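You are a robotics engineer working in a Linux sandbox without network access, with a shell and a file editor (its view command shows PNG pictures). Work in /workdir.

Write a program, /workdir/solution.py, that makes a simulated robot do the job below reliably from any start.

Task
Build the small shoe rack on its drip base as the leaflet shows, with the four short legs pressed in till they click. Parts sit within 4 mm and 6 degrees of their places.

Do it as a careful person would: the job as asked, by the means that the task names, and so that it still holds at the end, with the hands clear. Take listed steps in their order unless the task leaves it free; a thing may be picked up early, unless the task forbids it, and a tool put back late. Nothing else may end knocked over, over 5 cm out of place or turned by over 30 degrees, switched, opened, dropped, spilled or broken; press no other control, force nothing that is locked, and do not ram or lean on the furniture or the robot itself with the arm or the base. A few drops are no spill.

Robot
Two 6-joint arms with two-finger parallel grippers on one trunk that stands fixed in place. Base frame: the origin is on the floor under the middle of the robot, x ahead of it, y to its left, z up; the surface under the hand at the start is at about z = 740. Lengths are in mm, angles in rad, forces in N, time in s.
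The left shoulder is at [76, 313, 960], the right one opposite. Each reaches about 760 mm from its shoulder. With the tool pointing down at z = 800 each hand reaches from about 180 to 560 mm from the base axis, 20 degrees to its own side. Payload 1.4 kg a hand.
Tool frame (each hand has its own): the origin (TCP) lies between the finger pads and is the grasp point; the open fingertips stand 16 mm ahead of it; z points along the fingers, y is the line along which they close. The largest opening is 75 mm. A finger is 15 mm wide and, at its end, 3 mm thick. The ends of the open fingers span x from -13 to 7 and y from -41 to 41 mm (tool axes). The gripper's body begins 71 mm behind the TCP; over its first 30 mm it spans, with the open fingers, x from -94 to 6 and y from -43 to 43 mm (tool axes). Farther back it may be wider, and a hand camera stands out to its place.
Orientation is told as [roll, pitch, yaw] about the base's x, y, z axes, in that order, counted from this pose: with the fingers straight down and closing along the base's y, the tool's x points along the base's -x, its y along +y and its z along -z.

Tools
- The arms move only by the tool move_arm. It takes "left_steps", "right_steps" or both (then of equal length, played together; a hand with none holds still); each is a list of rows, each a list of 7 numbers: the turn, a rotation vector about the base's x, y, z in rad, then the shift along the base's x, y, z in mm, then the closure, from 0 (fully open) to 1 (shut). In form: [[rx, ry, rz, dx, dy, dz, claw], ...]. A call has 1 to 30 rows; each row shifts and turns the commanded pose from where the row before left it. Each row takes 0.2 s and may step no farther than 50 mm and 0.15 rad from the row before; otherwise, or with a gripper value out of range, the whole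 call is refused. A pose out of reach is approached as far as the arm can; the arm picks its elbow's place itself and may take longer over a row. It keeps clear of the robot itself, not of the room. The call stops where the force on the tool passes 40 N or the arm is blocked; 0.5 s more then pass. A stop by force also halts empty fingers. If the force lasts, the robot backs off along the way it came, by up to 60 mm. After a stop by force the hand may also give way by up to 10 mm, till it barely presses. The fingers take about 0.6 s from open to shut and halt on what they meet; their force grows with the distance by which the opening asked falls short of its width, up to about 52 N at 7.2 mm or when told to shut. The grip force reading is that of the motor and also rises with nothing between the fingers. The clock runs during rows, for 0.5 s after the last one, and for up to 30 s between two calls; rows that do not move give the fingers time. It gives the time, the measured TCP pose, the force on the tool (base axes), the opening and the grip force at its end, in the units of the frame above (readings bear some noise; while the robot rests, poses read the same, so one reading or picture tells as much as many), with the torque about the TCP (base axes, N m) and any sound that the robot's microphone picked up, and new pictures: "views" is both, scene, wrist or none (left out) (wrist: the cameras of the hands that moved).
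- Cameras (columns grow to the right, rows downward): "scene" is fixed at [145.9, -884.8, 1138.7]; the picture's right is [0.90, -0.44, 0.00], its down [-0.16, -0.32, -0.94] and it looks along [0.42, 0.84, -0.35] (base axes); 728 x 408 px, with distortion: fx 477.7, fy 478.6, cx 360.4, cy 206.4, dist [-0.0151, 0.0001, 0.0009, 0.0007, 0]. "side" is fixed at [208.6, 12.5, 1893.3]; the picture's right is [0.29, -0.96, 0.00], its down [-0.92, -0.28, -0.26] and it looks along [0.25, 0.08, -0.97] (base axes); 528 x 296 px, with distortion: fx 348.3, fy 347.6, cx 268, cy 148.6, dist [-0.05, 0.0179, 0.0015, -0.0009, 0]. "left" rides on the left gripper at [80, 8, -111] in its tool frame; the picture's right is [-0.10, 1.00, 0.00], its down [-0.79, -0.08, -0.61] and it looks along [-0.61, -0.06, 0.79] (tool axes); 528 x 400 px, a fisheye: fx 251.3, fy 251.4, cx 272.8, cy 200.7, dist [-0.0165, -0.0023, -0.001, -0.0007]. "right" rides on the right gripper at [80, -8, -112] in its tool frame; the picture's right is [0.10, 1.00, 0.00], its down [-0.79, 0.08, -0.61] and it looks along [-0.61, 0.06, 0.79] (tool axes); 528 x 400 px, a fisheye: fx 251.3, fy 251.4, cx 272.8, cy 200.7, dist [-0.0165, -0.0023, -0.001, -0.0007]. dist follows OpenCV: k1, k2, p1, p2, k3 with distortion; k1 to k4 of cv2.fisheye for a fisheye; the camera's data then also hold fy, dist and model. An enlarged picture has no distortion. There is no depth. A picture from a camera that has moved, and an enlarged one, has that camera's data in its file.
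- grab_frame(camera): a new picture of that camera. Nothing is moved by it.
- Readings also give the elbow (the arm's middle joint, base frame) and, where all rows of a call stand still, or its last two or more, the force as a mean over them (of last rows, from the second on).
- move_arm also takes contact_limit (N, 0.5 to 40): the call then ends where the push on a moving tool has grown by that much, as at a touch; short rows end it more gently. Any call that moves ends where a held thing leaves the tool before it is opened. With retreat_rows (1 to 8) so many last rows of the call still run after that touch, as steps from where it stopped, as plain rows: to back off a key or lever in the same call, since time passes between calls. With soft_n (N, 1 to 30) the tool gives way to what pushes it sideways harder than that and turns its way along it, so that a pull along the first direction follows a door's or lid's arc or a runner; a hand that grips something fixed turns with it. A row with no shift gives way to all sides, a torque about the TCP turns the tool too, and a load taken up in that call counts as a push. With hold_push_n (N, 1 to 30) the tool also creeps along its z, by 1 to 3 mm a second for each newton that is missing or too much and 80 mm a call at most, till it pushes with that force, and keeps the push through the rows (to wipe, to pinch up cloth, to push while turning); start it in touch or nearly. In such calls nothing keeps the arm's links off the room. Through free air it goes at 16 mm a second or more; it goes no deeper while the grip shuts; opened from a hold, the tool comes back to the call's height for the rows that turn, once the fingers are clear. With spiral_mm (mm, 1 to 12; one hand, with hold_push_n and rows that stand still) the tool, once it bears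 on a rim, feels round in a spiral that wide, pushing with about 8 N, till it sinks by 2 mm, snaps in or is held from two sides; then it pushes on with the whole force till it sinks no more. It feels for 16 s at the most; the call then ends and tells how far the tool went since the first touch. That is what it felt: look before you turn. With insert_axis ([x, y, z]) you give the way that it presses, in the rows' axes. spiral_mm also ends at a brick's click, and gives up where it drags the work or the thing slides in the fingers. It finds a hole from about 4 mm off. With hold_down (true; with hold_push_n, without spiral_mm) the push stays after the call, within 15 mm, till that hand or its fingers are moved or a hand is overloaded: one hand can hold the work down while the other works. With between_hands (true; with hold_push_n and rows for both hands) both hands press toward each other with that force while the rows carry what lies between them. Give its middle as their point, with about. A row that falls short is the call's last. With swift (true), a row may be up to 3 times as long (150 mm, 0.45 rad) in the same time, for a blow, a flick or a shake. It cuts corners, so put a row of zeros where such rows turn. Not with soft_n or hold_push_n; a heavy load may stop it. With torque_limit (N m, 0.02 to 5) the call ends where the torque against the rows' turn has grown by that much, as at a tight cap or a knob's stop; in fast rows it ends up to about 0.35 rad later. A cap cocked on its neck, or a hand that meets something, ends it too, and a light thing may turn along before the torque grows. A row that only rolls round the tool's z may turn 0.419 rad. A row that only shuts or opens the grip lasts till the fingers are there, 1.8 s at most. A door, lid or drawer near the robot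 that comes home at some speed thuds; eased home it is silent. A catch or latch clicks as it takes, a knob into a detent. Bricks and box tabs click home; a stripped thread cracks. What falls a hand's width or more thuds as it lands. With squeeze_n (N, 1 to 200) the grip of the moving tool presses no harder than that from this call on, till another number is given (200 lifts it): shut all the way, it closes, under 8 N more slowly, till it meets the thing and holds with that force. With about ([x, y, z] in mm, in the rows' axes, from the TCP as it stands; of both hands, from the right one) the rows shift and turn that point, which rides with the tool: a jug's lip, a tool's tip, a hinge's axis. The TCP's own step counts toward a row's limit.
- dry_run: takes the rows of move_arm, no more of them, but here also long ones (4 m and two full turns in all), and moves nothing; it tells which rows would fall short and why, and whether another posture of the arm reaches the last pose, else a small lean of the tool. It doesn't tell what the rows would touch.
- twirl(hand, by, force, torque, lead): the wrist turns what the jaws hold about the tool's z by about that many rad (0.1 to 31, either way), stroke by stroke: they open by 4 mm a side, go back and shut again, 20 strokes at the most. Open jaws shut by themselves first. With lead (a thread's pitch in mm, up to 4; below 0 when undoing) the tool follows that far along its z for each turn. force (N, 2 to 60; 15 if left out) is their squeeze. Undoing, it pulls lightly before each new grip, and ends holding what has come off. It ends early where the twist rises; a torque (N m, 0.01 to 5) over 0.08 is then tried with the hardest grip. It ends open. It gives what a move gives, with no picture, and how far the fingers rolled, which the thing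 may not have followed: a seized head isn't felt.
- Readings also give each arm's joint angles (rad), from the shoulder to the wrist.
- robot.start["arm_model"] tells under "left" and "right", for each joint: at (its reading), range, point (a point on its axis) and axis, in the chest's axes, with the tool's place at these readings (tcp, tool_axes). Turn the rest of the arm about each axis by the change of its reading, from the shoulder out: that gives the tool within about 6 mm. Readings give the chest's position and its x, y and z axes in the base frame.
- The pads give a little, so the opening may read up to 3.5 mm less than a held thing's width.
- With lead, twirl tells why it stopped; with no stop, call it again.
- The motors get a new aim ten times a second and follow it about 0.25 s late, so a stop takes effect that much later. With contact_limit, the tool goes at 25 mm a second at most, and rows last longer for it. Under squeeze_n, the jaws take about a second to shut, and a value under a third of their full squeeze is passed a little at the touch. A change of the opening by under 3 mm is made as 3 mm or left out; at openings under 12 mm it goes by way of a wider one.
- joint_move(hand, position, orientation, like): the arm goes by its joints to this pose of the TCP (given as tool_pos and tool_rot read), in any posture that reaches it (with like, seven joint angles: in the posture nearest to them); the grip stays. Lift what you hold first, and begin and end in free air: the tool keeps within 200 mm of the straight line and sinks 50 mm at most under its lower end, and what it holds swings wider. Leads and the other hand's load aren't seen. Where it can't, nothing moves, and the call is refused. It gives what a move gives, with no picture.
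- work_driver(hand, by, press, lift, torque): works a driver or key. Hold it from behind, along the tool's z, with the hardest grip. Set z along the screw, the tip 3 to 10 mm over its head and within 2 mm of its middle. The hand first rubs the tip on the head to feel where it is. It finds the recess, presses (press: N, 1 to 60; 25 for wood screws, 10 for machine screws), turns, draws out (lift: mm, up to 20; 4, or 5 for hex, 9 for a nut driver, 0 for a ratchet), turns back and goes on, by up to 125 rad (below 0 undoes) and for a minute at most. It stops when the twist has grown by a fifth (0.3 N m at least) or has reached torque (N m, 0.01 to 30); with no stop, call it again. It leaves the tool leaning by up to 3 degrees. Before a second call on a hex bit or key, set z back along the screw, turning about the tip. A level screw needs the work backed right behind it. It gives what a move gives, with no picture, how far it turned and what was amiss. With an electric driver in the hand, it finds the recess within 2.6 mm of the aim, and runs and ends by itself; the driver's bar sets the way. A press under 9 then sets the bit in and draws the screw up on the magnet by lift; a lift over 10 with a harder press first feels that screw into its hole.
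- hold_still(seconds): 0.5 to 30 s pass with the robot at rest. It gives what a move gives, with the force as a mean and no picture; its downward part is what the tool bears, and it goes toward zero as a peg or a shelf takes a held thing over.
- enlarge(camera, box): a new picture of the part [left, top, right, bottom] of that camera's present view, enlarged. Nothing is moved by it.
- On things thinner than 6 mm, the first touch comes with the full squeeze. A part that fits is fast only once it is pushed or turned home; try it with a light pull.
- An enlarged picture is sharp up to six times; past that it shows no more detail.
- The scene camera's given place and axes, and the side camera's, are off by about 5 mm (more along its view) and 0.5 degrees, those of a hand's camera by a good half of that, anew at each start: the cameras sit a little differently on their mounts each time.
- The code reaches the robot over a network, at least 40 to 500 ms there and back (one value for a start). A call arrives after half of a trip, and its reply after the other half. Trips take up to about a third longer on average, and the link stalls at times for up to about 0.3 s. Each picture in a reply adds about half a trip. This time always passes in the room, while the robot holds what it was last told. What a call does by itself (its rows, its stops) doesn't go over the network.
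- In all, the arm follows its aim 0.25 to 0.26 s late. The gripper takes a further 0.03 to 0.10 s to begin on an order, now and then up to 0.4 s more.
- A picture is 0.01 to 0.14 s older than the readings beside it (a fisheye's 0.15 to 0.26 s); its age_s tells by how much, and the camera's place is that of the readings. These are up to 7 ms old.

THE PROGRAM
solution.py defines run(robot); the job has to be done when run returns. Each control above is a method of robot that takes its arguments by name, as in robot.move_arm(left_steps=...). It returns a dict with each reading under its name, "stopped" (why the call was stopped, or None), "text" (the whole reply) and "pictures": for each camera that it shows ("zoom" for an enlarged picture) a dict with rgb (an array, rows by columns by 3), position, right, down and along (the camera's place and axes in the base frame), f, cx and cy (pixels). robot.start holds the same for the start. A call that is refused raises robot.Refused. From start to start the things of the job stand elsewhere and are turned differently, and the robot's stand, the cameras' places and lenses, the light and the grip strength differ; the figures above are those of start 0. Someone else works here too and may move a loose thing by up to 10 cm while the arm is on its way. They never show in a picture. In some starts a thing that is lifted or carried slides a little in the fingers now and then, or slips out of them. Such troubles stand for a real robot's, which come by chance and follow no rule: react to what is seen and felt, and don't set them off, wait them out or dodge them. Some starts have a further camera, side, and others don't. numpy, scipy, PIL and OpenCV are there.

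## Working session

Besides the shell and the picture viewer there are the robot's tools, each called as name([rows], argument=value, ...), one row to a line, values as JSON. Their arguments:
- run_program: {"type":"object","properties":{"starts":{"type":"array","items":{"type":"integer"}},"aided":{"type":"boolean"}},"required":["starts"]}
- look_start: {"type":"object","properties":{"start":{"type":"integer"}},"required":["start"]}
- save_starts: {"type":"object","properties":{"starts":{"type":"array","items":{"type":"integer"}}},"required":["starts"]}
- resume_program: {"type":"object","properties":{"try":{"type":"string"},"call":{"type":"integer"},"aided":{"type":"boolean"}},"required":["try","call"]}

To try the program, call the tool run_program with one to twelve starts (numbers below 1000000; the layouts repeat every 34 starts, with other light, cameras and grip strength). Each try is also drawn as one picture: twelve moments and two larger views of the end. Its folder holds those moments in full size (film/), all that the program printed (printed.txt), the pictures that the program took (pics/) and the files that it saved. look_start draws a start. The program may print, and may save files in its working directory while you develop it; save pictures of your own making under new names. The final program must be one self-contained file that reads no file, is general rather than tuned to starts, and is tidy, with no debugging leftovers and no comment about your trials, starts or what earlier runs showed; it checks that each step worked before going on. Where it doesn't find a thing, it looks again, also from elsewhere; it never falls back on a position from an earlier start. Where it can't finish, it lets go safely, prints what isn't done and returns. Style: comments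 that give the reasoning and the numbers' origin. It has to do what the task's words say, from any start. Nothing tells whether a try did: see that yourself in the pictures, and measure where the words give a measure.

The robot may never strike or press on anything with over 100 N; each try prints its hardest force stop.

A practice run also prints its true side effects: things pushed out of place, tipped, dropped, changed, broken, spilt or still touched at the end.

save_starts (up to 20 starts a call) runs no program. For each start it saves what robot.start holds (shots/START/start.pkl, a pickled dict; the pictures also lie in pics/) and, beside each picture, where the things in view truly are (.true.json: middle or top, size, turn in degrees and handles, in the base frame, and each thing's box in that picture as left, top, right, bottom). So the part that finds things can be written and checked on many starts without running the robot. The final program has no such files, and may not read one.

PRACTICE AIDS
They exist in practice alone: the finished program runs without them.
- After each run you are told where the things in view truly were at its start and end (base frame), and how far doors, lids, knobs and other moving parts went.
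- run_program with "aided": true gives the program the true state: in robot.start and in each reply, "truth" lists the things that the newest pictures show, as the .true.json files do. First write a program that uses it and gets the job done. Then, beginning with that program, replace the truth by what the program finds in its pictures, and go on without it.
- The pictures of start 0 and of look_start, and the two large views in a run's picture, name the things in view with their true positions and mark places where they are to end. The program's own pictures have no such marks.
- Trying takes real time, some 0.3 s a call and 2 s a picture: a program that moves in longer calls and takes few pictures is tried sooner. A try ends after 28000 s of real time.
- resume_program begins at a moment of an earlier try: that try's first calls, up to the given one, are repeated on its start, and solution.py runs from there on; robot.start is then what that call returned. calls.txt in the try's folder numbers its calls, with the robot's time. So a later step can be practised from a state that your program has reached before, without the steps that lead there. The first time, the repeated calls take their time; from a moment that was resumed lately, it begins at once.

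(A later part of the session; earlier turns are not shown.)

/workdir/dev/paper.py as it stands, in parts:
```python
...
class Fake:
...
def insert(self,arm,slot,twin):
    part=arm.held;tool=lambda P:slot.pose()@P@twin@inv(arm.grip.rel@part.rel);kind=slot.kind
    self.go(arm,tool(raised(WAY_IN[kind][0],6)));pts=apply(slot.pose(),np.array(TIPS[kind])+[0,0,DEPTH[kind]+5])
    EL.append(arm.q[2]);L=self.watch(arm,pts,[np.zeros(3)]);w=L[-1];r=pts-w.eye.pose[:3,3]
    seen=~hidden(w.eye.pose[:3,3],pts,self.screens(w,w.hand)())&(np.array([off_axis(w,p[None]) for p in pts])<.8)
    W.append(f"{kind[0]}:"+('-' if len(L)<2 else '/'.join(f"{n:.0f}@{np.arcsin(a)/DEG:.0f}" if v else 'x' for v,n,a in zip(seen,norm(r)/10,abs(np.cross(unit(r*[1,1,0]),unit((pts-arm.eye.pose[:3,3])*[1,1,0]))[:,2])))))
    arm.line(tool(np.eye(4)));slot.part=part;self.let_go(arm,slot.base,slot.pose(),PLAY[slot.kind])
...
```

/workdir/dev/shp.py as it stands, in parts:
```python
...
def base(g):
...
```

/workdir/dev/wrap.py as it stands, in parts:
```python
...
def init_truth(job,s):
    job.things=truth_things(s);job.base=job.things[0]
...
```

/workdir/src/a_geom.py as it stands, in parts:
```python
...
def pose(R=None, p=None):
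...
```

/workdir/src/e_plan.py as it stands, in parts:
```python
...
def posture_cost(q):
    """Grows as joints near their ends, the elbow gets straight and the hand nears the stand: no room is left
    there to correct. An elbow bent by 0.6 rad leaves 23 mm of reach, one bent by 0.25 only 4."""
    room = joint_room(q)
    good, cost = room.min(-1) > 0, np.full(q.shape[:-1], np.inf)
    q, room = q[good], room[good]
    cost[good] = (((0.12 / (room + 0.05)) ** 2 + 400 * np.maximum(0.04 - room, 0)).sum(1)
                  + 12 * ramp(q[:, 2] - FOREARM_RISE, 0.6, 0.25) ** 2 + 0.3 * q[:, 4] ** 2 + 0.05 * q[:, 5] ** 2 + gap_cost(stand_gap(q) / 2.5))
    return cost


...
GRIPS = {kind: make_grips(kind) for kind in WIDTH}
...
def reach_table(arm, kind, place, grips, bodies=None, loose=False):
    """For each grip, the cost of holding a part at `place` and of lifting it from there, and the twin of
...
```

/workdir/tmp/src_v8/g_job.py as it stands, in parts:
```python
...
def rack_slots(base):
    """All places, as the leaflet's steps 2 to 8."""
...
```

```bash
cd /workdir; cat src/c_vision.py
```

```text
# ------------------------------------------------------------------------------------------------
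# Seeing: the shapes' edges are fitted to the pictures' edges.
# ------------------------------------------------------------------------------------------------
ODDS = 0.7  # what a sample with the wrong stuff beside it costs; one on an edge earns 1
TRUST = 0.3  # neighbouring samples err alike, so each counts as this much of a measurement good to 1 px


class Body:
    """A thing with a pose in its parent's axes (in the robot's, with no parent).

    Fits move `rel`, held toward `home` by the standard deviations in `sigma`.
    """

    def __init__(self, kind, shape=None, parent=None, rel=None, sigma=None):
        self.kind, self.shape, self.facing = kind, shape, 0.0  # how sure it is which way a bar faces
        self.put(parent, np.eye(4) if rel is None else rel, np.zeros(6) if sigma is None else sigma)

    def put(self, parent, rel, sigma):
        self.parent, self.rel, self.home, self.sigma = parent, rel.copy(), rel.copy(), sigma

    @property
    def pose(self):
        return self.rel if self.parent is None else self.parent.pose @ self.rel

    def chain(self):
        return [self] + ([] if self.parent is None else self.parent.chain())

    def corners(self):
        return apply(self.pose, list(itertools.product(*zip(self.shape.low, self.shape.high))))


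def hidden(eye, points, bodies):
    result = np.zeros(len(points), bool)
    for body in bodies:
        back = inv(body.pose)
        result[~result] = body.shape.hides(apply(back, eye), apply(back, points[~result]))
    return result


def ramp(x, zero, one):
    return np.clip((x - zero) / (one - zero), 0, 1)


def tones(image):
    """Brightness and coolness (blue over red) of each pixel, as logarithms: light and colour cast only add to them."""
    colour = np.log(image + 6)
    return colour.mean(2), colour[..., 2] - colour[..., 0]


def wood_tones(picture):
    """The tones of the table in a camera. It is 0.45 warmer than the gripper, which fills the picture's foot."""
    bright, cool = tones(cv2.blur(picture["rgb"].astype(np.float32), (3, 3)))
    black, neutral = (np.median(tone[345:398, 225:320]) for tone in (bright, cool))
    wood = bright[(cool < neutral - 0.35) & (bright > black)]
    return np.median(wood) if len(wood) > 3000 else black + 0.8, neutral - 0.45


class View:
    """One picture, the body that stands for its camera, the bodies that may hide things from it, and the
    outline (a convex hull) of the part of the table on which all things are known."""
    NOISE = 1.2   # grey levels per pixel: weaker slopes are the camera's noise
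    GRAIN = 3.0   # and on wood, so much more is its grain
    CLEAR = 4.0   # a slope of this size counts as half a sure edge

    def __init__(self, picture, eye, screens=list, known=None):
        self.lens, self.eye, self.screens, self.known = picture, eye, screens, known
        self.image = cv2.GaussianBlur(picture["rgb"].astype(np.float32), (0, 0), 0.7)
        self.bright, self.cool = (tone - np.float32(wood) for tone, wood in zip(tones(self.image), eye.wood))
        # +1 on wood, -1 on all else, 0 where that can't be told: wood in shade looks like its mirror image in
        # the black parts' sides, and where the picture is burnt out it has no colour.
        warm = 2 * ramp(self.cool + 0.1 * ramp(self.bright, -0.6, -1.1), 0.28, 0.12) - 1
        self.wood = np.clip(warm, ramp(self.image[..., 0], 235, 250) - 1, ramp(self.bright, -0.65, -0.25))
        self.model, self.bend = picture.get("model"), np.r_[picture.get("dist", [])[::-1], 1]
        self.focal = np.array([picture["f"], picture.get("fy", picture["f"])])
        self.middle = np.array([picture["cx"], picture["cy"]])
        self.size = np.array(self.image.shape[1::-1])
        self.maps = {}

    def pixels(self, c):
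        """Pixel places of points given in the camera's axes."""
        if self.model == "fisheye":
            off = np.hypot(c[..., 0], c[..., 1]) + 1e-9
            angle = np.arctan2(off, c[..., 2])
            flat = c[..., :2] * (angle * np.polyval(self.bend, angle**2) / off)[..., None]
        else:
            flat = c[..., :2] / np.maximum(c[..., 2:], 1e-3)
        return flat * self.focal + self.middle

    def rays(self, pixels):
        flat = (pixels - self.middle) / self.focal
        if self.model != "fisheye":
            return unit(np.c_[flat, np.ones(len(flat))])
        angle = bent = norm(flat) + 1e-9
        for _ in range(5):
            angle = bent / np.polyval(self.bend, angle**2)
        return np.c_[flat * (np.sin(angle) / bent)[:, None], np.cos(angle)]

    def shows(self, c, pixels, border=3):
        inside = ((pixels > border) & (pixels < self.size - 1 - border)).all(-1) & (c[..., 2] > 10)
        if self.model == "fisheye":  # outside about 1.03 focal lengths the picture is black
            inside &= norm((pixels - self.middle) / self.focal) < 1.02
        return inside

    def sees(self, points, but=()):
        """Which of these points the picture shows. The bodies in `but` count as clear."""
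        eye = self.eye.pose
        c = apply(inv(eye), points)
        seen = self.shows(c, self.pixels(c))
        seen[seen] = ~hidden(eye[:3, 3], points[seen], [b for b in self.screens() if b not in but])
        return seen

    def table_points(self, pixels):
        """Where the pixels' rays meet the table top, or else points far out along them."""
        eye = self.eye.pose
        rays = self.rays(pixels) @ eye[:3, :3].T
        return eye[:3, 3] + rays * (eye[2, 3] - TABLE - 1) / np.maximum(-rays[:, 2:], 0.02)

    def expected(self, pixels):
        """+1 where the bare table should show, -1 where a thing that can't look like wood should, else 0."""
        points, screens = self.table_points(pixels), self.screens()
        plain = [b for b in screens if b.kind in ("base", "bar", "handle", "card")]
        sure = ~hidden(self.eye.pose[:3, 3], points, [b for b in screens if b not in plain])
        result = np.zeros(len(points))
        if self.known is not None:
            result[sure] = (np.c_[points[sure, :2], np.ones(sure.sum())] @ self.known.T).max(1) < 0
        result[np.flatnonzero(sure)[hidden(self.eye.pose[:3, 3], points[sure], plain)]] = -1
        return result

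    def edges_across(self, pixels, normals, sides, reach):
        """Offsets (px) and sureness of the clearest edges along each normal that have the expected stuff on
        their two sides, and for each whole offset how much the stuff there is at odds with that."""
        steps = np.arange(-reach - 3, reach + 4)[None, :, None]
        line = (pixels[:, None] + steps * normals[:, None]).astype(np.float32)
        along = (normals[:, ::-1] * [-1, 1])[:, None].astype(np.float32)
        colour = sum(cv2.remap(self.image, line + k * along, None, cv2.INTER_LINEAR, borderMode=cv2.BORDER_REPLICATE)
                     for k in (-2, -1, 0, 1, 2)) / 5
        wood = cv2.remap(self.wood, line, None, cv2.INTER_LINEAR)
        odds = np.maximum(np.maximum(-sides[:, :1] * wood[:, :-6], -sides[:, 1:] * wood[:, 6:]), 0)
        slope = norm(colour[:, 3:-1] - colour[:, 1:-3]) / 2
        a, b, c = slope[:, :-2], slope[:, 1:-1], slope[:, 2:]
        noise = self.NOISE + self.GRAIN * np.maximum(np.minimum(wood[:, :-6], wood[:, 6:]), 0)
        peak = np.where((b >= a) & (b > c), np.maximum(b - noise, 0), 0)
        sure = peak / (peak + self.CLEAR) * (1 - 0.85 * odds)
        offset = np.arange(-reach, reach + 1) + 0.5 * (a - c) / np.minimum(a - 2 * b + c, -1e-6)
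        best = np.argsort(-sure, 1)[:, :3 + reach // 5]
        sure = np.take_along_axis(sure, best, 1)
        return np.take_along_axis(offset, best, 1) * (sure > 0), sure, odds

    def edge_score(self, pixels, normals, sides, blur):
        """How much of an edge across these normals, with these sides, lies within about `blur` px of these places."""
        if blur not in self.maps:
            gx, gy = (cv2.Sobel(self.image, -1, *d, scale=1 / 8) for d in ((1, 0), (0, 1)))
            xx, xy, yy = (gx * gx).sum(2), (gx * gy).sum(2), (gy * gy).sum(2)
            noise = self.NOISE + self.GRAIN * np.maximum(cv2.erode(self.wood, np.ones((5, 5))), 0)
            way, slope = 0.5 * np.arctan2(2 * xy, xx - yy), np.maximum(np.sqrt(xx + yy) - noise, 0)
            sure = slope / (slope + 2 * self.CLEAR)
            disc = cv2.getStructuringElement(cv2.MORPH_ELLIPSE, (2 * (blur // 2) + 1,) * 2)
            self.maps[blur] = np.array([cv2.GaussianBlur(cv2.dilate(
                sure * np.maximum(np.cos(2 * (way - k * np.pi / 8)), 0) ** 4, disc), (0, 0), blur / 2)
                for k in range(8)], np.float32)
        way = np.round(np.arctan2(normals[..., 1], normals[..., 0]) * 8 / np.pi).astype(int) % 8
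        at, *beside = (np.clip(pixels + 0.5 + k * normals, 0, self.size - 1).astype(int) for k in (0, -4, 4))
        odds = np.maximum(*(-side * self.wood[p[..., 1], p[..., 0]] for side, p in zip(sides.T, beside)))
        return self.maps[blur][way, at[..., 1], at[..., 0]] - 0.4 * np.maximum(odds, 0)


class Samples:
    """The edge samples of some bodies that a view should show, with all hidden ones left out."""

    def __init__(self, view, bodies):
        self.view, self.bodies = view, bodies
        eye, parts = view.eye.pose, []
        for body in bodies:
            T = body.pose
            place = body.shape.outline(apply(inv(T), eye[:3, 3]))
            # Little shows of a part in the other hand, but that little is what the look is for.
            stress = 2 if body.chain()[-1].kind == "hand" and body.chain()[-1] is not view.eye.parent else 1
            parts.append(np.c_[apply(T, place), body.shape.edges[:, 3:6] @ T[:3, :3].T, place,
                               body.shape.edges[:, 7:] * [1, stress], np.full(len(place), len(parts))])
        rows = np.concatenate(parts)
        rows = rows[view.sees(rows[:, :3])]
        c = apply(inv(eye), rows[:, :3])
        self.owner, self.pixels = rows[:, 11].astype(int), view.pixels(c)
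        self.parts = [(bodies[k], rows[self.owner == k, 6:9]) for k in np.unique(self.owner)]
        along = (view.pixels(c + 0.05 * rows[:, 3:6] @ eye[:3, :3]) - self.pixels) / 0.05
        # Offsets are counted in steps across the edge: a pixel, or half a millimetre, to which the shapes hold.
        step = np.clip(0.5 * view.focal[0] / norm(c), 1, 2.5)[:, None]
        self.normals = unit(along)[:, ::-1] * [-1, 1] * step
        self.across = self.normals / step**2
        self.sides = view.expected((self.pixels[:, None] + [[-3], [3]] * self.normals[:, None]).reshape(-1, 2)).reshape(-1, 2)
        # Samples closer together than 5 px see the same piece of edge and share its weight. Amid many edges,
        # meeting one says less.
        crowd = np.minimum(3 * self.edges(self.pixels, 15)[1], 1).sum(1) if len(rows) else 1
        self.weight = rows[:, 10] * np.minimum(norm(along) * rows[:, 9] / 5, 1) / np.maximum(crowd / 2.5, 1)

    def edges(self, pixels, reach, keep=slice(None)):
        return self.view.edges_across(pixels[keep], self.normals[keep], self.sides[keep], reach)

    def places(self):
        """The samples' places as the bodies are now: in the room, in the camera's axes and in the picture."""
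        world = np.concatenate([apply(body.pose, part) for body, part in self.parts])
        c = apply(inv(self.view.eye.pose), world)
        return world, c, self.view.pixels(c)

    def motion(self, free):
        """Pixel places now, and their change with the twists of the free bodies (n x 2 x 6 each)."""
        world, c, pixels = self.places()
        by_shift = (self.view.pixels(c + 0.01 * self.view.eye.pose[:3, None, :3]) - pixels).transpose(1, 2, 0) / 0.01
        by_turn, blocks = np.cross(world[:, None], by_shift), []
        for body in free:
            T = body.pose
            rides = np.array([body in b.chain() for b in self.bodies], float)[self.owner]
            sign = (rides - (body in self.view.eye.chain()))[:, None, None]
            blocks.append(sign * body.sigma * np.concatenate(
                [by_shift @ T[:3, :3], by_turn @ T[:3, :3] + by_shift @ np.cross(T[:3, 3], T[:3, :3].T).T], 2))
        return pixels, np.concatenate(blocks, 2)


def strain(free):
    """How far the bodies lie from their homes, in standard deviations."""
    return np.concatenate([untwist(inv(b.home) @ b.rel) / np.where(b.sigma > 0, b.sigma, np.inf) for b in free])


def nudge(free, step):
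    for body, part in zip(free, step.reshape(-1, 6)):
        body.rel = body.rel @ twist(part * body.sigma)


def refine(sets, free, reach, widths):
    """Gauss-Newton steps that draw each sample to the edges near it, with a shrinking catch width (px).

    Returns the information matrix of the free twists, in units of their standard deviations.
    """
    found = []
    for s in sets:
        pixels = s.places()[2]
        found.append((pixels, *s.edges(pixels, reach)[:2]))
    for width in widths:
        H, g = np.eye(6 * len(free)), -strain(free)
        for s, (start, offset, sure) in zip(sets, found):
            pixels, J = s.motion(free)
            J = (J * s.across[:, :, None]).sum(1)
            miss = offset - ((pixels - start) * s.across).sum(1)[:, None]
            pull = sure * np.exp(-0.5 * (miss / width) ** 2)
            total = pull.sum(1) + 0.05
            weight = TRUST * s.weight * pull.max(1) / max(width, 1.0)
            H += J.T @ (J * weight[:, None])
            g += J.T @ (weight * (pull * miss).sum(1) / total)
        nudge(free, np.linalg.solve(H, g))
    return H


def agreement(sets, within=1.0):
    """For each body: the weight of its samples that lie on an edge, and the weight of all of them."""
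    result = {}
    for s in sets:
        offset, sure, odds = s.edges(s.places()[2], 2)
        hit = ((np.minimum(3 * sure, 1) * np.exp(-0.5 * (offset / within) ** 2)).max(1) - ODDS * odds[:, 2]) * s.weight
        both = np.stack([np.bincount(s.owner, part, len(s.bodies)) for part in (hit, s.weight)], 1)
        for k, body in enumerate(s.bodies):
            result[body] = result.get(body, 0) + both[k]
    return result


def tally(views, bodies):
    """The weight of all the bodies' samples that lie on an edge, and the weight of all of them."""
    return sum(agreement(samples(views, bodies)).values(), np.zeros(2))


def search(samples, free, tries=3, blur=3, limit=3.0):
    """Starting points for a fit: the best places on a grid over the three ways in which the free
    bodies, within `limit` standard deviations, move the samples the most."""
    pixels, J = samples.motion(free)
    keep = np.argsort(-samples.weight * np.random.default_rng(0).random(len(pixels)))[:350]
    pixels, J, normals, sides, weight = (part[keep] for part in (pixels, J, samples.normals, samples.sides, samples.weight))
    across = (J * unit(normals)[:, :, None]).sum(1) * np.sqrt(weight / weight.sum())[:, None]
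    size, ways = np.linalg.svd(across, full_matrices=False)[1:]
    counts = np.minimum(np.ceil(limit * size[:3] / (0.6 * blur)), [20, 16, 6]).astype(int)
    grid = np.array(list(itertools.product(*(np.linspace(-limit, limit, 2 * n + 1) * (n > 0) for n in counts))))
    grid = grid[norm(grid) <= limit * 1.1]
    moves = (J @ ways[:3].T).astype(np.float32)
    score = np.concatenate([
        samples.view.edge_score(pixels + np.einsum("nij,gj->gni", moves, part), normals, sides, blur) @ weight
        for part in np.array_split(grid, 1 + len(grid) // 1000)])
    score -= 0.015 * (grid**2).sum(1) * abs(score.max())
    starts = []
    for _ in range(min(tries, len(grid))):
        best = grid[score.argmax()]
        starts.append(best @ ways[:3])
        score[norm((grid - best) * size[:3]) < 1.5 * blur] = -np.inf
    return starts


def surprise(strains):
    """What it costs a fit to lie so far from the homes. Now and then a thing is far off, so it grows slowly."""
    return 10 * np.log1p((strains.reshape(strains.shape[:-1] + (-1, 6)) ** 2).sum(-1) / 6).sum(-1)


def scatter(sets, free, catch, keep_best, count=160):
    """Parallel edges can hold a fit in a wrong place. This starts many fits at once, on a linear model,
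    and gives the steps to the best few results. They start about `catch` px around the present place;
    with two cameras, most of them along the ways that one of the two can't tell."""
    rng, parts, reach = np.random.default_rng(0), [], 10 + 2 * catch
    for s in sets:
        pixels, J = s.motion(free)
        keep = np.argsort(-s.weight * rng.random(len(pixels)))[:300]
        parts.append(((J * s.across[:, :, None]).sum(1)[keep], *s.edges(pixels, reach, keep),
                      s.weight[keep] * s.weight.sum() / s.weight[keep].sum(), np.full(len(keep), s.view.eye is sets[0].view.eye)))
    J, offset, sure, odds, weight, first = (np.concatenate(part).astype(np.float32) for part in zip(*parts))
    offset, sure = (np.ascontiguousarray(part.T[:, None]) for part in (offset, sure))
    table = np.arange(-reach, reach + 0.1, 0.5, dtype=np.float32)[:, None]
    now, one, rows = strain(free), np.eye(6 * len(free)), np.arange(len(J))
    scale = J.T @ (J * weight[:, None]) / weight.sum()
    held = [0] + [J.T @ (J * (weight * part)[:, None]) / 100 for part in (first, 1 - first) if not first.all()]
    steps = np.concatenate([rng.normal(size=(count // len(held), len(one)))
                            @ np.linalg.cholesky(np.linalg.inv(one / 1.8**2 + scale / catch**2 + H)).T for H in held])
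    steps *= np.linspace(0, 1, len(steps))[rng.permutation(len(steps)), None] ** 0.3
    for width in (0.6 * catch, 0.4 * catch, 2.2, 1.6, 1.2, 1.0, 1.0, None):
        moves = (steps @ J.T).astype(np.float32)
        # What each sample earns, and where it is drawn to, is tabled by its move in half pixels.
        pull = np.minimum(3 * sure, 1) * np.exp(-0.5 * ((offset - table) / (width or 1.0)) ** 2)
        at = np.clip(2 * (moves + reach) + 0.5, 0, 4 * reach).astype(int)
        hold = weight * pull.max(0)[at, rows]
        if width:
            hold *= TRUST / width
            g = (hold * (((pull * offset).sum(0) / (pull.sum(0) + 1e-6))[at, rows] - moves)) @ J - now - steps
            steps = steps + np.linalg.solve(one + (J.T * hold[:, None]) @ J, g[..., None])[..., 0]
    score, best = hold.sum(1) - ODDS * odds[rows, at // 2] @ weight - surprise(now + steps), []
    while len(best) < keep_best and np.isfinite(score).any():
        best.append(steps[score.argmax()])
        score[(((steps - best[-1]) @ scale) * (steps - best[-1])).sum(1) < 1.0] = -np.inf
    return best


def samples(views, bodies, free=None):
    """With `free`, only the samples that those bodies move in the picture."""
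    sets = []
    for view in views:
        shown = [b for b in bodies if not free or any((f in b.chain()) != (f in view.eye.chain()) for f in free)]
        sets += [Samples(view, shown)] if shown else []
    return [s for s in sets if len(s.weight) > 5]


def merit(sets, free):
    return sum(hit for hit, _ in agreement(sets).values()) - surprise(strain(free))


def take_best(sets, free, steps, reach, widths):
    """Fits the free bodies from each of these starting steps, and leaves them at the best result."""
    begin, results = [b.rel for b in free], []
    for step in steps:
        nudge(free, step)
        refine(sets, free, reach, widths)
        results.append((merit(sets, free), [b.rel for b in free]))
        for body, rel in zip(free, begin):
            body.rel = rel
    for body, rel in zip(free, max(results, key=lambda r: r[0])[1]):
        body.rel = rel


def locate(views, bodies, free, tries=3, blur=3, rounds=1, catch=5):
    """Moves the free bodies so that the edges of `bodies` fit the views. Returns the information matrix."""
    seen, stay = samples(views, bodies, free), [np.zeros(6 * len(free))]
    if seen and tries:
        starts = [start for s in seen if s.weight.sum() > 0.1 * max(s.weight.sum() for s in seen)
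                  for start in search(s, free, tries, blur)]
        take_best(seen, free, stay + [-strain(free)] + starts + scatter(seen, free, 3 * blur, 2), 2 * blur + 1,
                  (blur, 0.8 * blur, 0.6 * blur, 0.4 * blur, 1.0))
        seen = samples(views, bodies, free)
    for _ in range(rounds if seen else 0):
        take_best(seen, free, stay + scatter(seen, free, catch, 3), 4, (1.5, 1.2, 1.0))
    return refine(seen, free, 3, (1.2, 1.0, 0.8, 0.8))


# ------------------------------------------------------------------------------------------------
# Finding: a thing that stands anywhere on the table is first sought by its colour.
# ------------------------------------------------------------------------------------------------
STUFF = {"base": 0, "bar": 1, "handle": 1, "rod": 2, "card": 3}  # blue, black, steel, white; upright steel mirrors wood
CELL = 4.0  # mm between the places that are tried


def stuff_map(view, stuff, but=()):
    """Whether each pixel looks like that stuff (+1) or not (-1); 0 where a known thing shows.

    Light and colour cast vary, so colours are taken as log ratios to the table's wood, the warmest stuff
    there. On that scale paper is 0.4 brighter, the base 0.35 darker and black parts 1.1; grey is 0.4 to 0.5
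    cooler and the base 0.6.
    """
    (width, height), bright, cool = view.size, view.bright, view.cool
    floor = view.table_points(np.mgrid[1:height:3, 1:width:3][::-1].reshape(2, -1).T)
    free = view.sees(floor, but) & (floor[:, 2] < TABLE + 2)
    table = np.c_[bright[1::3, 1::3].ravel(), cool[1::3, 1::3].ravel()][free & (norm(floor[:, :2] - [560, 0]) < 480)]
    if len(table) < 100:
        return np.zeros((height, width), np.float32)
    wood = np.median(table[table[:, 1] < np.median(table[:, 1])], 0)
    black, grey = np.clip((wood[0] - bright - 0.4) / 0.4, 0, 1), np.clip((cool - wood[1] - 0.12) / 0.25, 0, 1)
    dim, light = np.clip((wood[0] - bright + 0.2) / 0.2, 0, 1), np.clip((bright - wood[0]) / 0.3, -1, 1)
    like = (grey * (1 - black / 2) * dim, black, grey * (1 - black), (1 + grey * light) / 2)[stuff]
    free = cv2.resize(free.reshape(len(range(1, height, 3)), -1).astype(np.float32), (width, height))
    return ((2 * like - 1) * free).astype(np.float32)


def evenly(points, count):
    """So many of the points, evenly spread, so that a thing's ends get their share."""
    chosen, apart = [], np.full(len(points), np.inf)
    for _ in range(count):
        chosen.append(points[apart.argmax()])
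        apart = np.minimum(apart, norm(points - chosen[-1]))
    return np.array(chosen)


def marks(bodies):
    """Points inside the bodies and just beside them, on a few levels: x, y, z, weight."""
    if bodies[0].kind == "card":  # the white around its dark picture, and that picture
        white = [[0, y, z] for y in range(-66, 67, 12) for z in (-40, 58)]
        white += [[0, y, z] for y in (-90, -76, 76, 90) for z in (-26, 8, 26)]
        dark = [[0, y, z] for y in range(-56, 57, 16) for z in (-26, 8, 26)]
        return np.concatenate([np.c_[apply(bodies[0].pose, part), np.full(len(part), sign / len(part) / 2)]
                               for part, sign in ((white, 1), (dark, -1))])
    rng, rows = np.random.default_rng(0), []
    corners = np.concatenate([body.corners() for body in bodies])
    points = rng.uniform(corners.min(0) - [18, 18, 0], corners.max(0) + [18, 18, 0], (12000, 3))

    def gaps():
        return np.min([b.shape.distance(apply(inv(b.pose), points)) for b in bodies], 0)

    points[:, 2] = rng.choice(np.percentile(points[gaps() < -2, 2], [20, 50, 80]), len(points))
    gap = gaps()
    for part, sign in ((points[gap < -2], 1), (points[(gap > 8) & (gap < 18)], -1)):
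        chosen = evenly(part, 40 + 10 * len(bodies))
        rows.append(np.c_[chosen, np.full(len(chosen), sign / len(chosen) / 2)])
    return np.concatenate(rows)


def scan(view, family, region, count):
    """The best shifts (within the region: least and most x, y) and turns for a thing that stands at the
    origin, with what stands in it. Returns (score, pose) pairs; a score of 1 means that every mark fits."""
    coloured = [b for b in family if b.kind in STUFF]
    if not coloured:
        return []
    points, votes = marks(coloured), stuff_map(view, STUFF[coloured[0].kind], family)
    size = norm(points[:, :2]).max()
    pad, (n, m) = int(size / CELL) + 2, (np.ptp(region, axis=0) / CELL).astype(int)
    x, y = np.mgrid[-pad:n + pad, -pad:m + pad] * CELL + np.reshape(region[0], (2, 1, 1))
    planes, peaks = {}, []
    for z in set(points[:, 2]):
        c = apply(inv(view.eye.pose), np.stack([x, y, 0 * x + z], -1))
        planes[z] = cv2.remap(votes, view.pixels(c).astype(np.float32), None, cv2.INTER_LINEAR)
    for yaw in np.linspace(0, 2 * np.pi, 2 * int(np.pi * size / (1.6 * CELL)), endpoint=False):
        score = np.zeros((n, m), np.float32)
        for (i, j), p in zip(np.round(points[:, :3] @ rot_z(yaw)[:2].T / CELL).astype(int) + pad, points):
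            cv2.scaleAdd(planes[p[2]][i:i + n, j:j + m], p[3], score, score)
        for i, j in np.argwhere((score > 0.3) & (score == cv2.dilate(score, np.ones((9, 9))))):
            peaks.append((score[i, j], x[i + pad, j + pad], y[i + pad, j + pad], yaw))
    peaks, best = np.array(sorted(peaks, reverse=True)).reshape(-1, 4), []
    while len(peaks) and len(best) < count:
        score, px, py, yaw = peaks[0]
        best.append((score, pose(rot_z(yaw), [px, py, 0])))
        turned = abs(wrap(peaks[:, 3] - yaw, 2 * np.pi if family[0].kind in ("holder", "leaflet") else np.pi))
        peaks = peaks[(norm(peaks[:, 1:3] - [px, py]) > 26) | (turned > 25 * DEG)]
    return best


def odd_map(view, base):
    """For every second pixel: +1 where something shows that is neither wood nor base, -1 where they show,
    and 0 where a known part or an arm does. Anything wider than a part, like the floor, counts as -1."""
    bright, cool = view.bright[::2, ::2], view.cool[::2, ::2]
    pixels = 2 * np.indices(cool.shape)[::-1].reshape(2, -1).T
    points, eye = view.table_points(pixels), view.eye.pose[:3, 3]
    covered = hidden(eye, points, [b for b in view.screens() if b.kind not in ("base", "holder")])
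    free = (view.shows(100 * view.rays(pixels), pixels) & ~covered).reshape(cool.shape)
    tray = free & hidden(eye, points, [base]).reshape(cool.shape)
    shade, blue = (np.median(tone[tray]) if tray.sum() > 300 else usual for tone, usual in ((bright, -0.35), (cool, 0.6)))
    unlike_base = np.maximum(ramp(abs(cool - blue), 0.06, 0.12), ramp(bright - shade, 0.5, 0.8))
    odd = cv2.medianBlur(np.minimum(ramp(cool, 0.12, 0.28), unlike_base).astype(np.float32), 3)
    odd = cv2.morphologyEx(odd, cv2.MORPH_TOPHAT, cv2.getStructuringElement(cv2.MORPH_ELLIPSE, (31, 31)))
    return (2 * odd - 1) * cv2.erode(free.astype(np.float32), np.ones((3, 3)))


def fallen_poses(maps, shape):
    """Poses, the best first, at which a part would fill the odd spots in these (view, odd map) pairs.

    Many poses, lying on a side or tilted a little, are tried on the odd spots' rays; the best of them
    are then improved by random steps.
    """
    rng, middle, size = np.random.default_rng(len(maps)), (shape.low + shape.high) / 2, norm(shape.high - shape.low) / 2
    inside = rng.uniform(shape.low, shape.high, (6000, 3))
    inside = np.c_[evenly(inside[shape.distance(inside) < -2.5], 28) - middle, np.zeros(28)]

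    def score(poses):
        points, votes = placed(poses, inside)[..., :3], 0
        for view, odd in maps:
            pixels = view.pixels(apply(inv(view.eye.pose), points)) / 2
            votes += cv2.remap(odd, pixels.astype(np.float32), None, cv2.INTER_LINEAR).mean(1)
        balls = placed(poses, shape.balls - np.r_[middle, 0])
        height = (balls[..., 2] - balls[..., 3]).min(1) - TABLE
        return votes / len(maps) - 0.002 * height - 0.05 * np.maximum(-height - 2, 0)

    spots = [np.zeros((0, 3))]
    for view, odd in maps:
        pixels, eye = 2 * np.argwhere(odd > 0.5)[:, ::-1], view.eye.pose[:3, 3]
        floor = view.table_points(pixels)
        floor = floor[(floor[:, 2] < TABLE + 2) & (norm(floor - eye) < 600)]
        if len(floor):
            floor = rng.choice(floor, 30000 // len(maps))
            spots.append(floor + (eye - floor) * (3 + rng.exponential(25, (len(floor), 1))) / (eye[2] - TABLE))
    spots = np.concatenate(spots)
    if not len(spots):
        return []
    n, poses = len(spots), np.tile(np.eye(4), (len(spots), 1, 1))
    tilts = rng.normal(size=(n, 3)) * rng.choice([0.02, 0.3], (n, 1))
    sides = rng.choice(Rotation.create_group("O").as_matrix(), n)
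    poses[:, :3, :3] = turn(np.outer(rng.uniform(0, 2 * np.pi, n), EZ)) @ turn(tilts) @ sides
    poses[:, :3, 3] = spots - np.einsum("nij,nj->ni", poses[:, :3, :3], rng.choice(inside[:, :3], n))
    poses = poses[np.argsort(-np.concatenate([score(part) for part in np.array_split(poses, 6)]))[:300]]
    for step in np.geomspace(12, 1.5, 12):
        steps = rng.normal(size=(len(poses), 20, 6)) * step * rng.random((len(poses), 20, 6)) * np.repeat([1, 1.5 / size], 3)
        steps[:, 0] = 0
        tries = moved(np.repeat(poses, 20, 0), steps.reshape(-1, 6))
        scores = score(tries).reshape(-1, 20)
        poses = tries[20 * np.arange(len(poses)) + scores.argmax(1)]
    order, results = np.argsort(-scores.max(1))[:(scores.max(1) > 0.1).sum()], []
    while len(order) and len(results) < 4:
        results.append(poses[order[0]] @ shift(*-middle))
        points = placed(poses[order], inside)[..., :3]
        order = order[cdist(points[0], points.reshape(-1, 3)).min(0).reshape(len(order), -1).max(1) > 12]
    return results
```

```bash
cd /workdir; sed -i 's/+ 12 \* ramp(q\[:, 2\]/+ 25 * ramp(q[:, 2]/' src/e_plan.py; export OMP_NUM_THREADS=1 OPENBLAS_NUM_THREADS=1; cat > tmp/t51.py <<'E'
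import sys;sys.path.insert(0,'/workdir/dev')
from paper import *
for s in range(34):
    job=Job(Fake(s));init_truth(job,s);base=job.base
    C=[(min((reach_table(a,sl.kind,sl.pose(),GRIPS[sl.kind][0],[base])[0]+GRIPS[sl.kind][1]).min() for a in job.arms),sl.kind,int(sl.z)) for sl in sum(rack_slots(base),[])]
    print(s,base.pose[:2,3].round(),[(round(float(c),2),k,z) for c,k,z in sorted(C)[::-1][:3]])
E
python3 tmp/t51.py
```

```text
0 [527.  20.] [(0.26, 'leg', 748), (0.25, 'leg', 748), (0.25, 'leg', 748)]
1 [512.  48.] [(0.26, 'leg', 748), (0.25, 'leg', 748), (0.25, 'leg', 748)]
2 [ 465. -115.] [(0.27, 'leg', 748), (0.25, 'leg', 748), (0.25, 'leg', 748)]
3 [700. -23.] [(inf, 'leg', 748), (3.13, 'post', 812), (2.06, 'leg', 748)]
4 [501. -18.] [(0.26, 'leg', 748), (0.25, 'leg', 748), (0.25, 'leg', 748)]
5 [517. -72.] [(0.26, 'leg', 748), (0.26, 'leg', 748), (0.25, 'leg', 748)]
6 [573. -33.] [(0.37, 'leg', 748), (0.3, 'post', 812), (0.28, 'handle', 946)]
7 [626.  29.] [(0.53, 'post', 812), (0.51, 'post', 812), (0.43, 'leg', 748)]
8 [437.  27.] [(0.27, 'leg', 748), (0.26, 'leg', 748), (0.25, 'leg', 748)]
9 [584.  23.] [(0.29, 'leg', 748), (0.28, 'leg', 748), (0.28, 'post', 812)]
10 [532. -26.] [(0.26, 'leg', 748), (0.25, 'leg', 748), (0.25, 'leg', 748)]
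11 [495. -71.] [(0.26, 'leg', 748), (0.25, 'leg', 748), (0.25, 'leg', 748)]
12 [578.  80.] [(0.52, 'post', 812), (0.39, 'leg', 748), (0.36, 'handle', 946)]
13 [574. -21.] [(0.29, 'leg', 748), (0.28, 'post', 812), (0.26, 'leg', 748)]
14 [617. -41.] [(0.9, 'leg', 748), (0.55, 'post', 812), (0.52, 'handle', 946)]
15 [510. -65.] [(0.26, 'leg', 748), (0.25, 'leg', 748), (0.25, 'leg', 748)]
16 [605. -75.] [(0.53, 'post', 812), (0.41, 'leg', 748), (0.38, 'handle', 946)]
17 [557.  33.] [(0.27, 'leg', 748), (0.26, 'leg', 748), (0.25, 'leg', 748)]
18 [474.  41.] [(0.27, 'leg', 748), (0.26, 'leg', 748), (0.25, 'leg', 748)]
19 [469.  23.] [(0.26, 'leg', 748), (0.25, 'leg', 748), (0.25, 'leg', 748)]
20 [ 595. -110.] [(0.43, 'post', 812), (0.4, 'handle', 946), (0.38, 'leg', 748)]
21 [598. -31.] [(0.42, 'post', 812), (0.38, 'leg', 748), (0.33, 'handle', 946)]
22 [585. -55.] [(0.69, 'leg', 748), (0.55, 'post', 812), (0.52, 'handle', 946)]
23 [644. -70.] [(0.87, 'post', 812), (0.66, 'leg', 748), (0.61, 'handle', 946)]
24 [510. -61.] [(0.26, 'leg', 748), (0.26, 'leg', 748), (0.25, 'leg', 748)]
25 [441. -11.] [(0.27, 'leg', 748), (0.26, 'leg', 748), (0.25, 'leg', 748)]
26 [533.  91.] [(0.27, 'leg', 748), (0.25, 'leg', 748), (0.25, 'leg', 748)]
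27 [531. -33.] [(0.26, 'leg', 748), (0.25, 'leg', 748), (0.25, 'leg', 748)]
28 [551.  80.] [(0.28, 'leg', 748), (0.27, 'post', 812), (0.26, 'leg', 748)]
29 [437.   9.] [(0.26, 'leg', 748), (0.26, 'leg', 748), (0.25, 'leg', 748)]
30 [622. 137.] [(0.88, 'post', 812), (0.65, 'handle', 946), (0.64, 'leg', 748)]
31 [607. -27.] [(37.82, 'leg', 748), (22.65, 'leg', 748), (10.8, 'bar', 788)]
32 [ 579. -122.] [(12.32, 'leg', 748), (10.53, 'bar', 788), (10.34, 'bar', 922)]
33 [485.  34.] [(0.27, 'leg', 748), (0.26, 'leg', 748), (0.25, 'leg', 748)]
```

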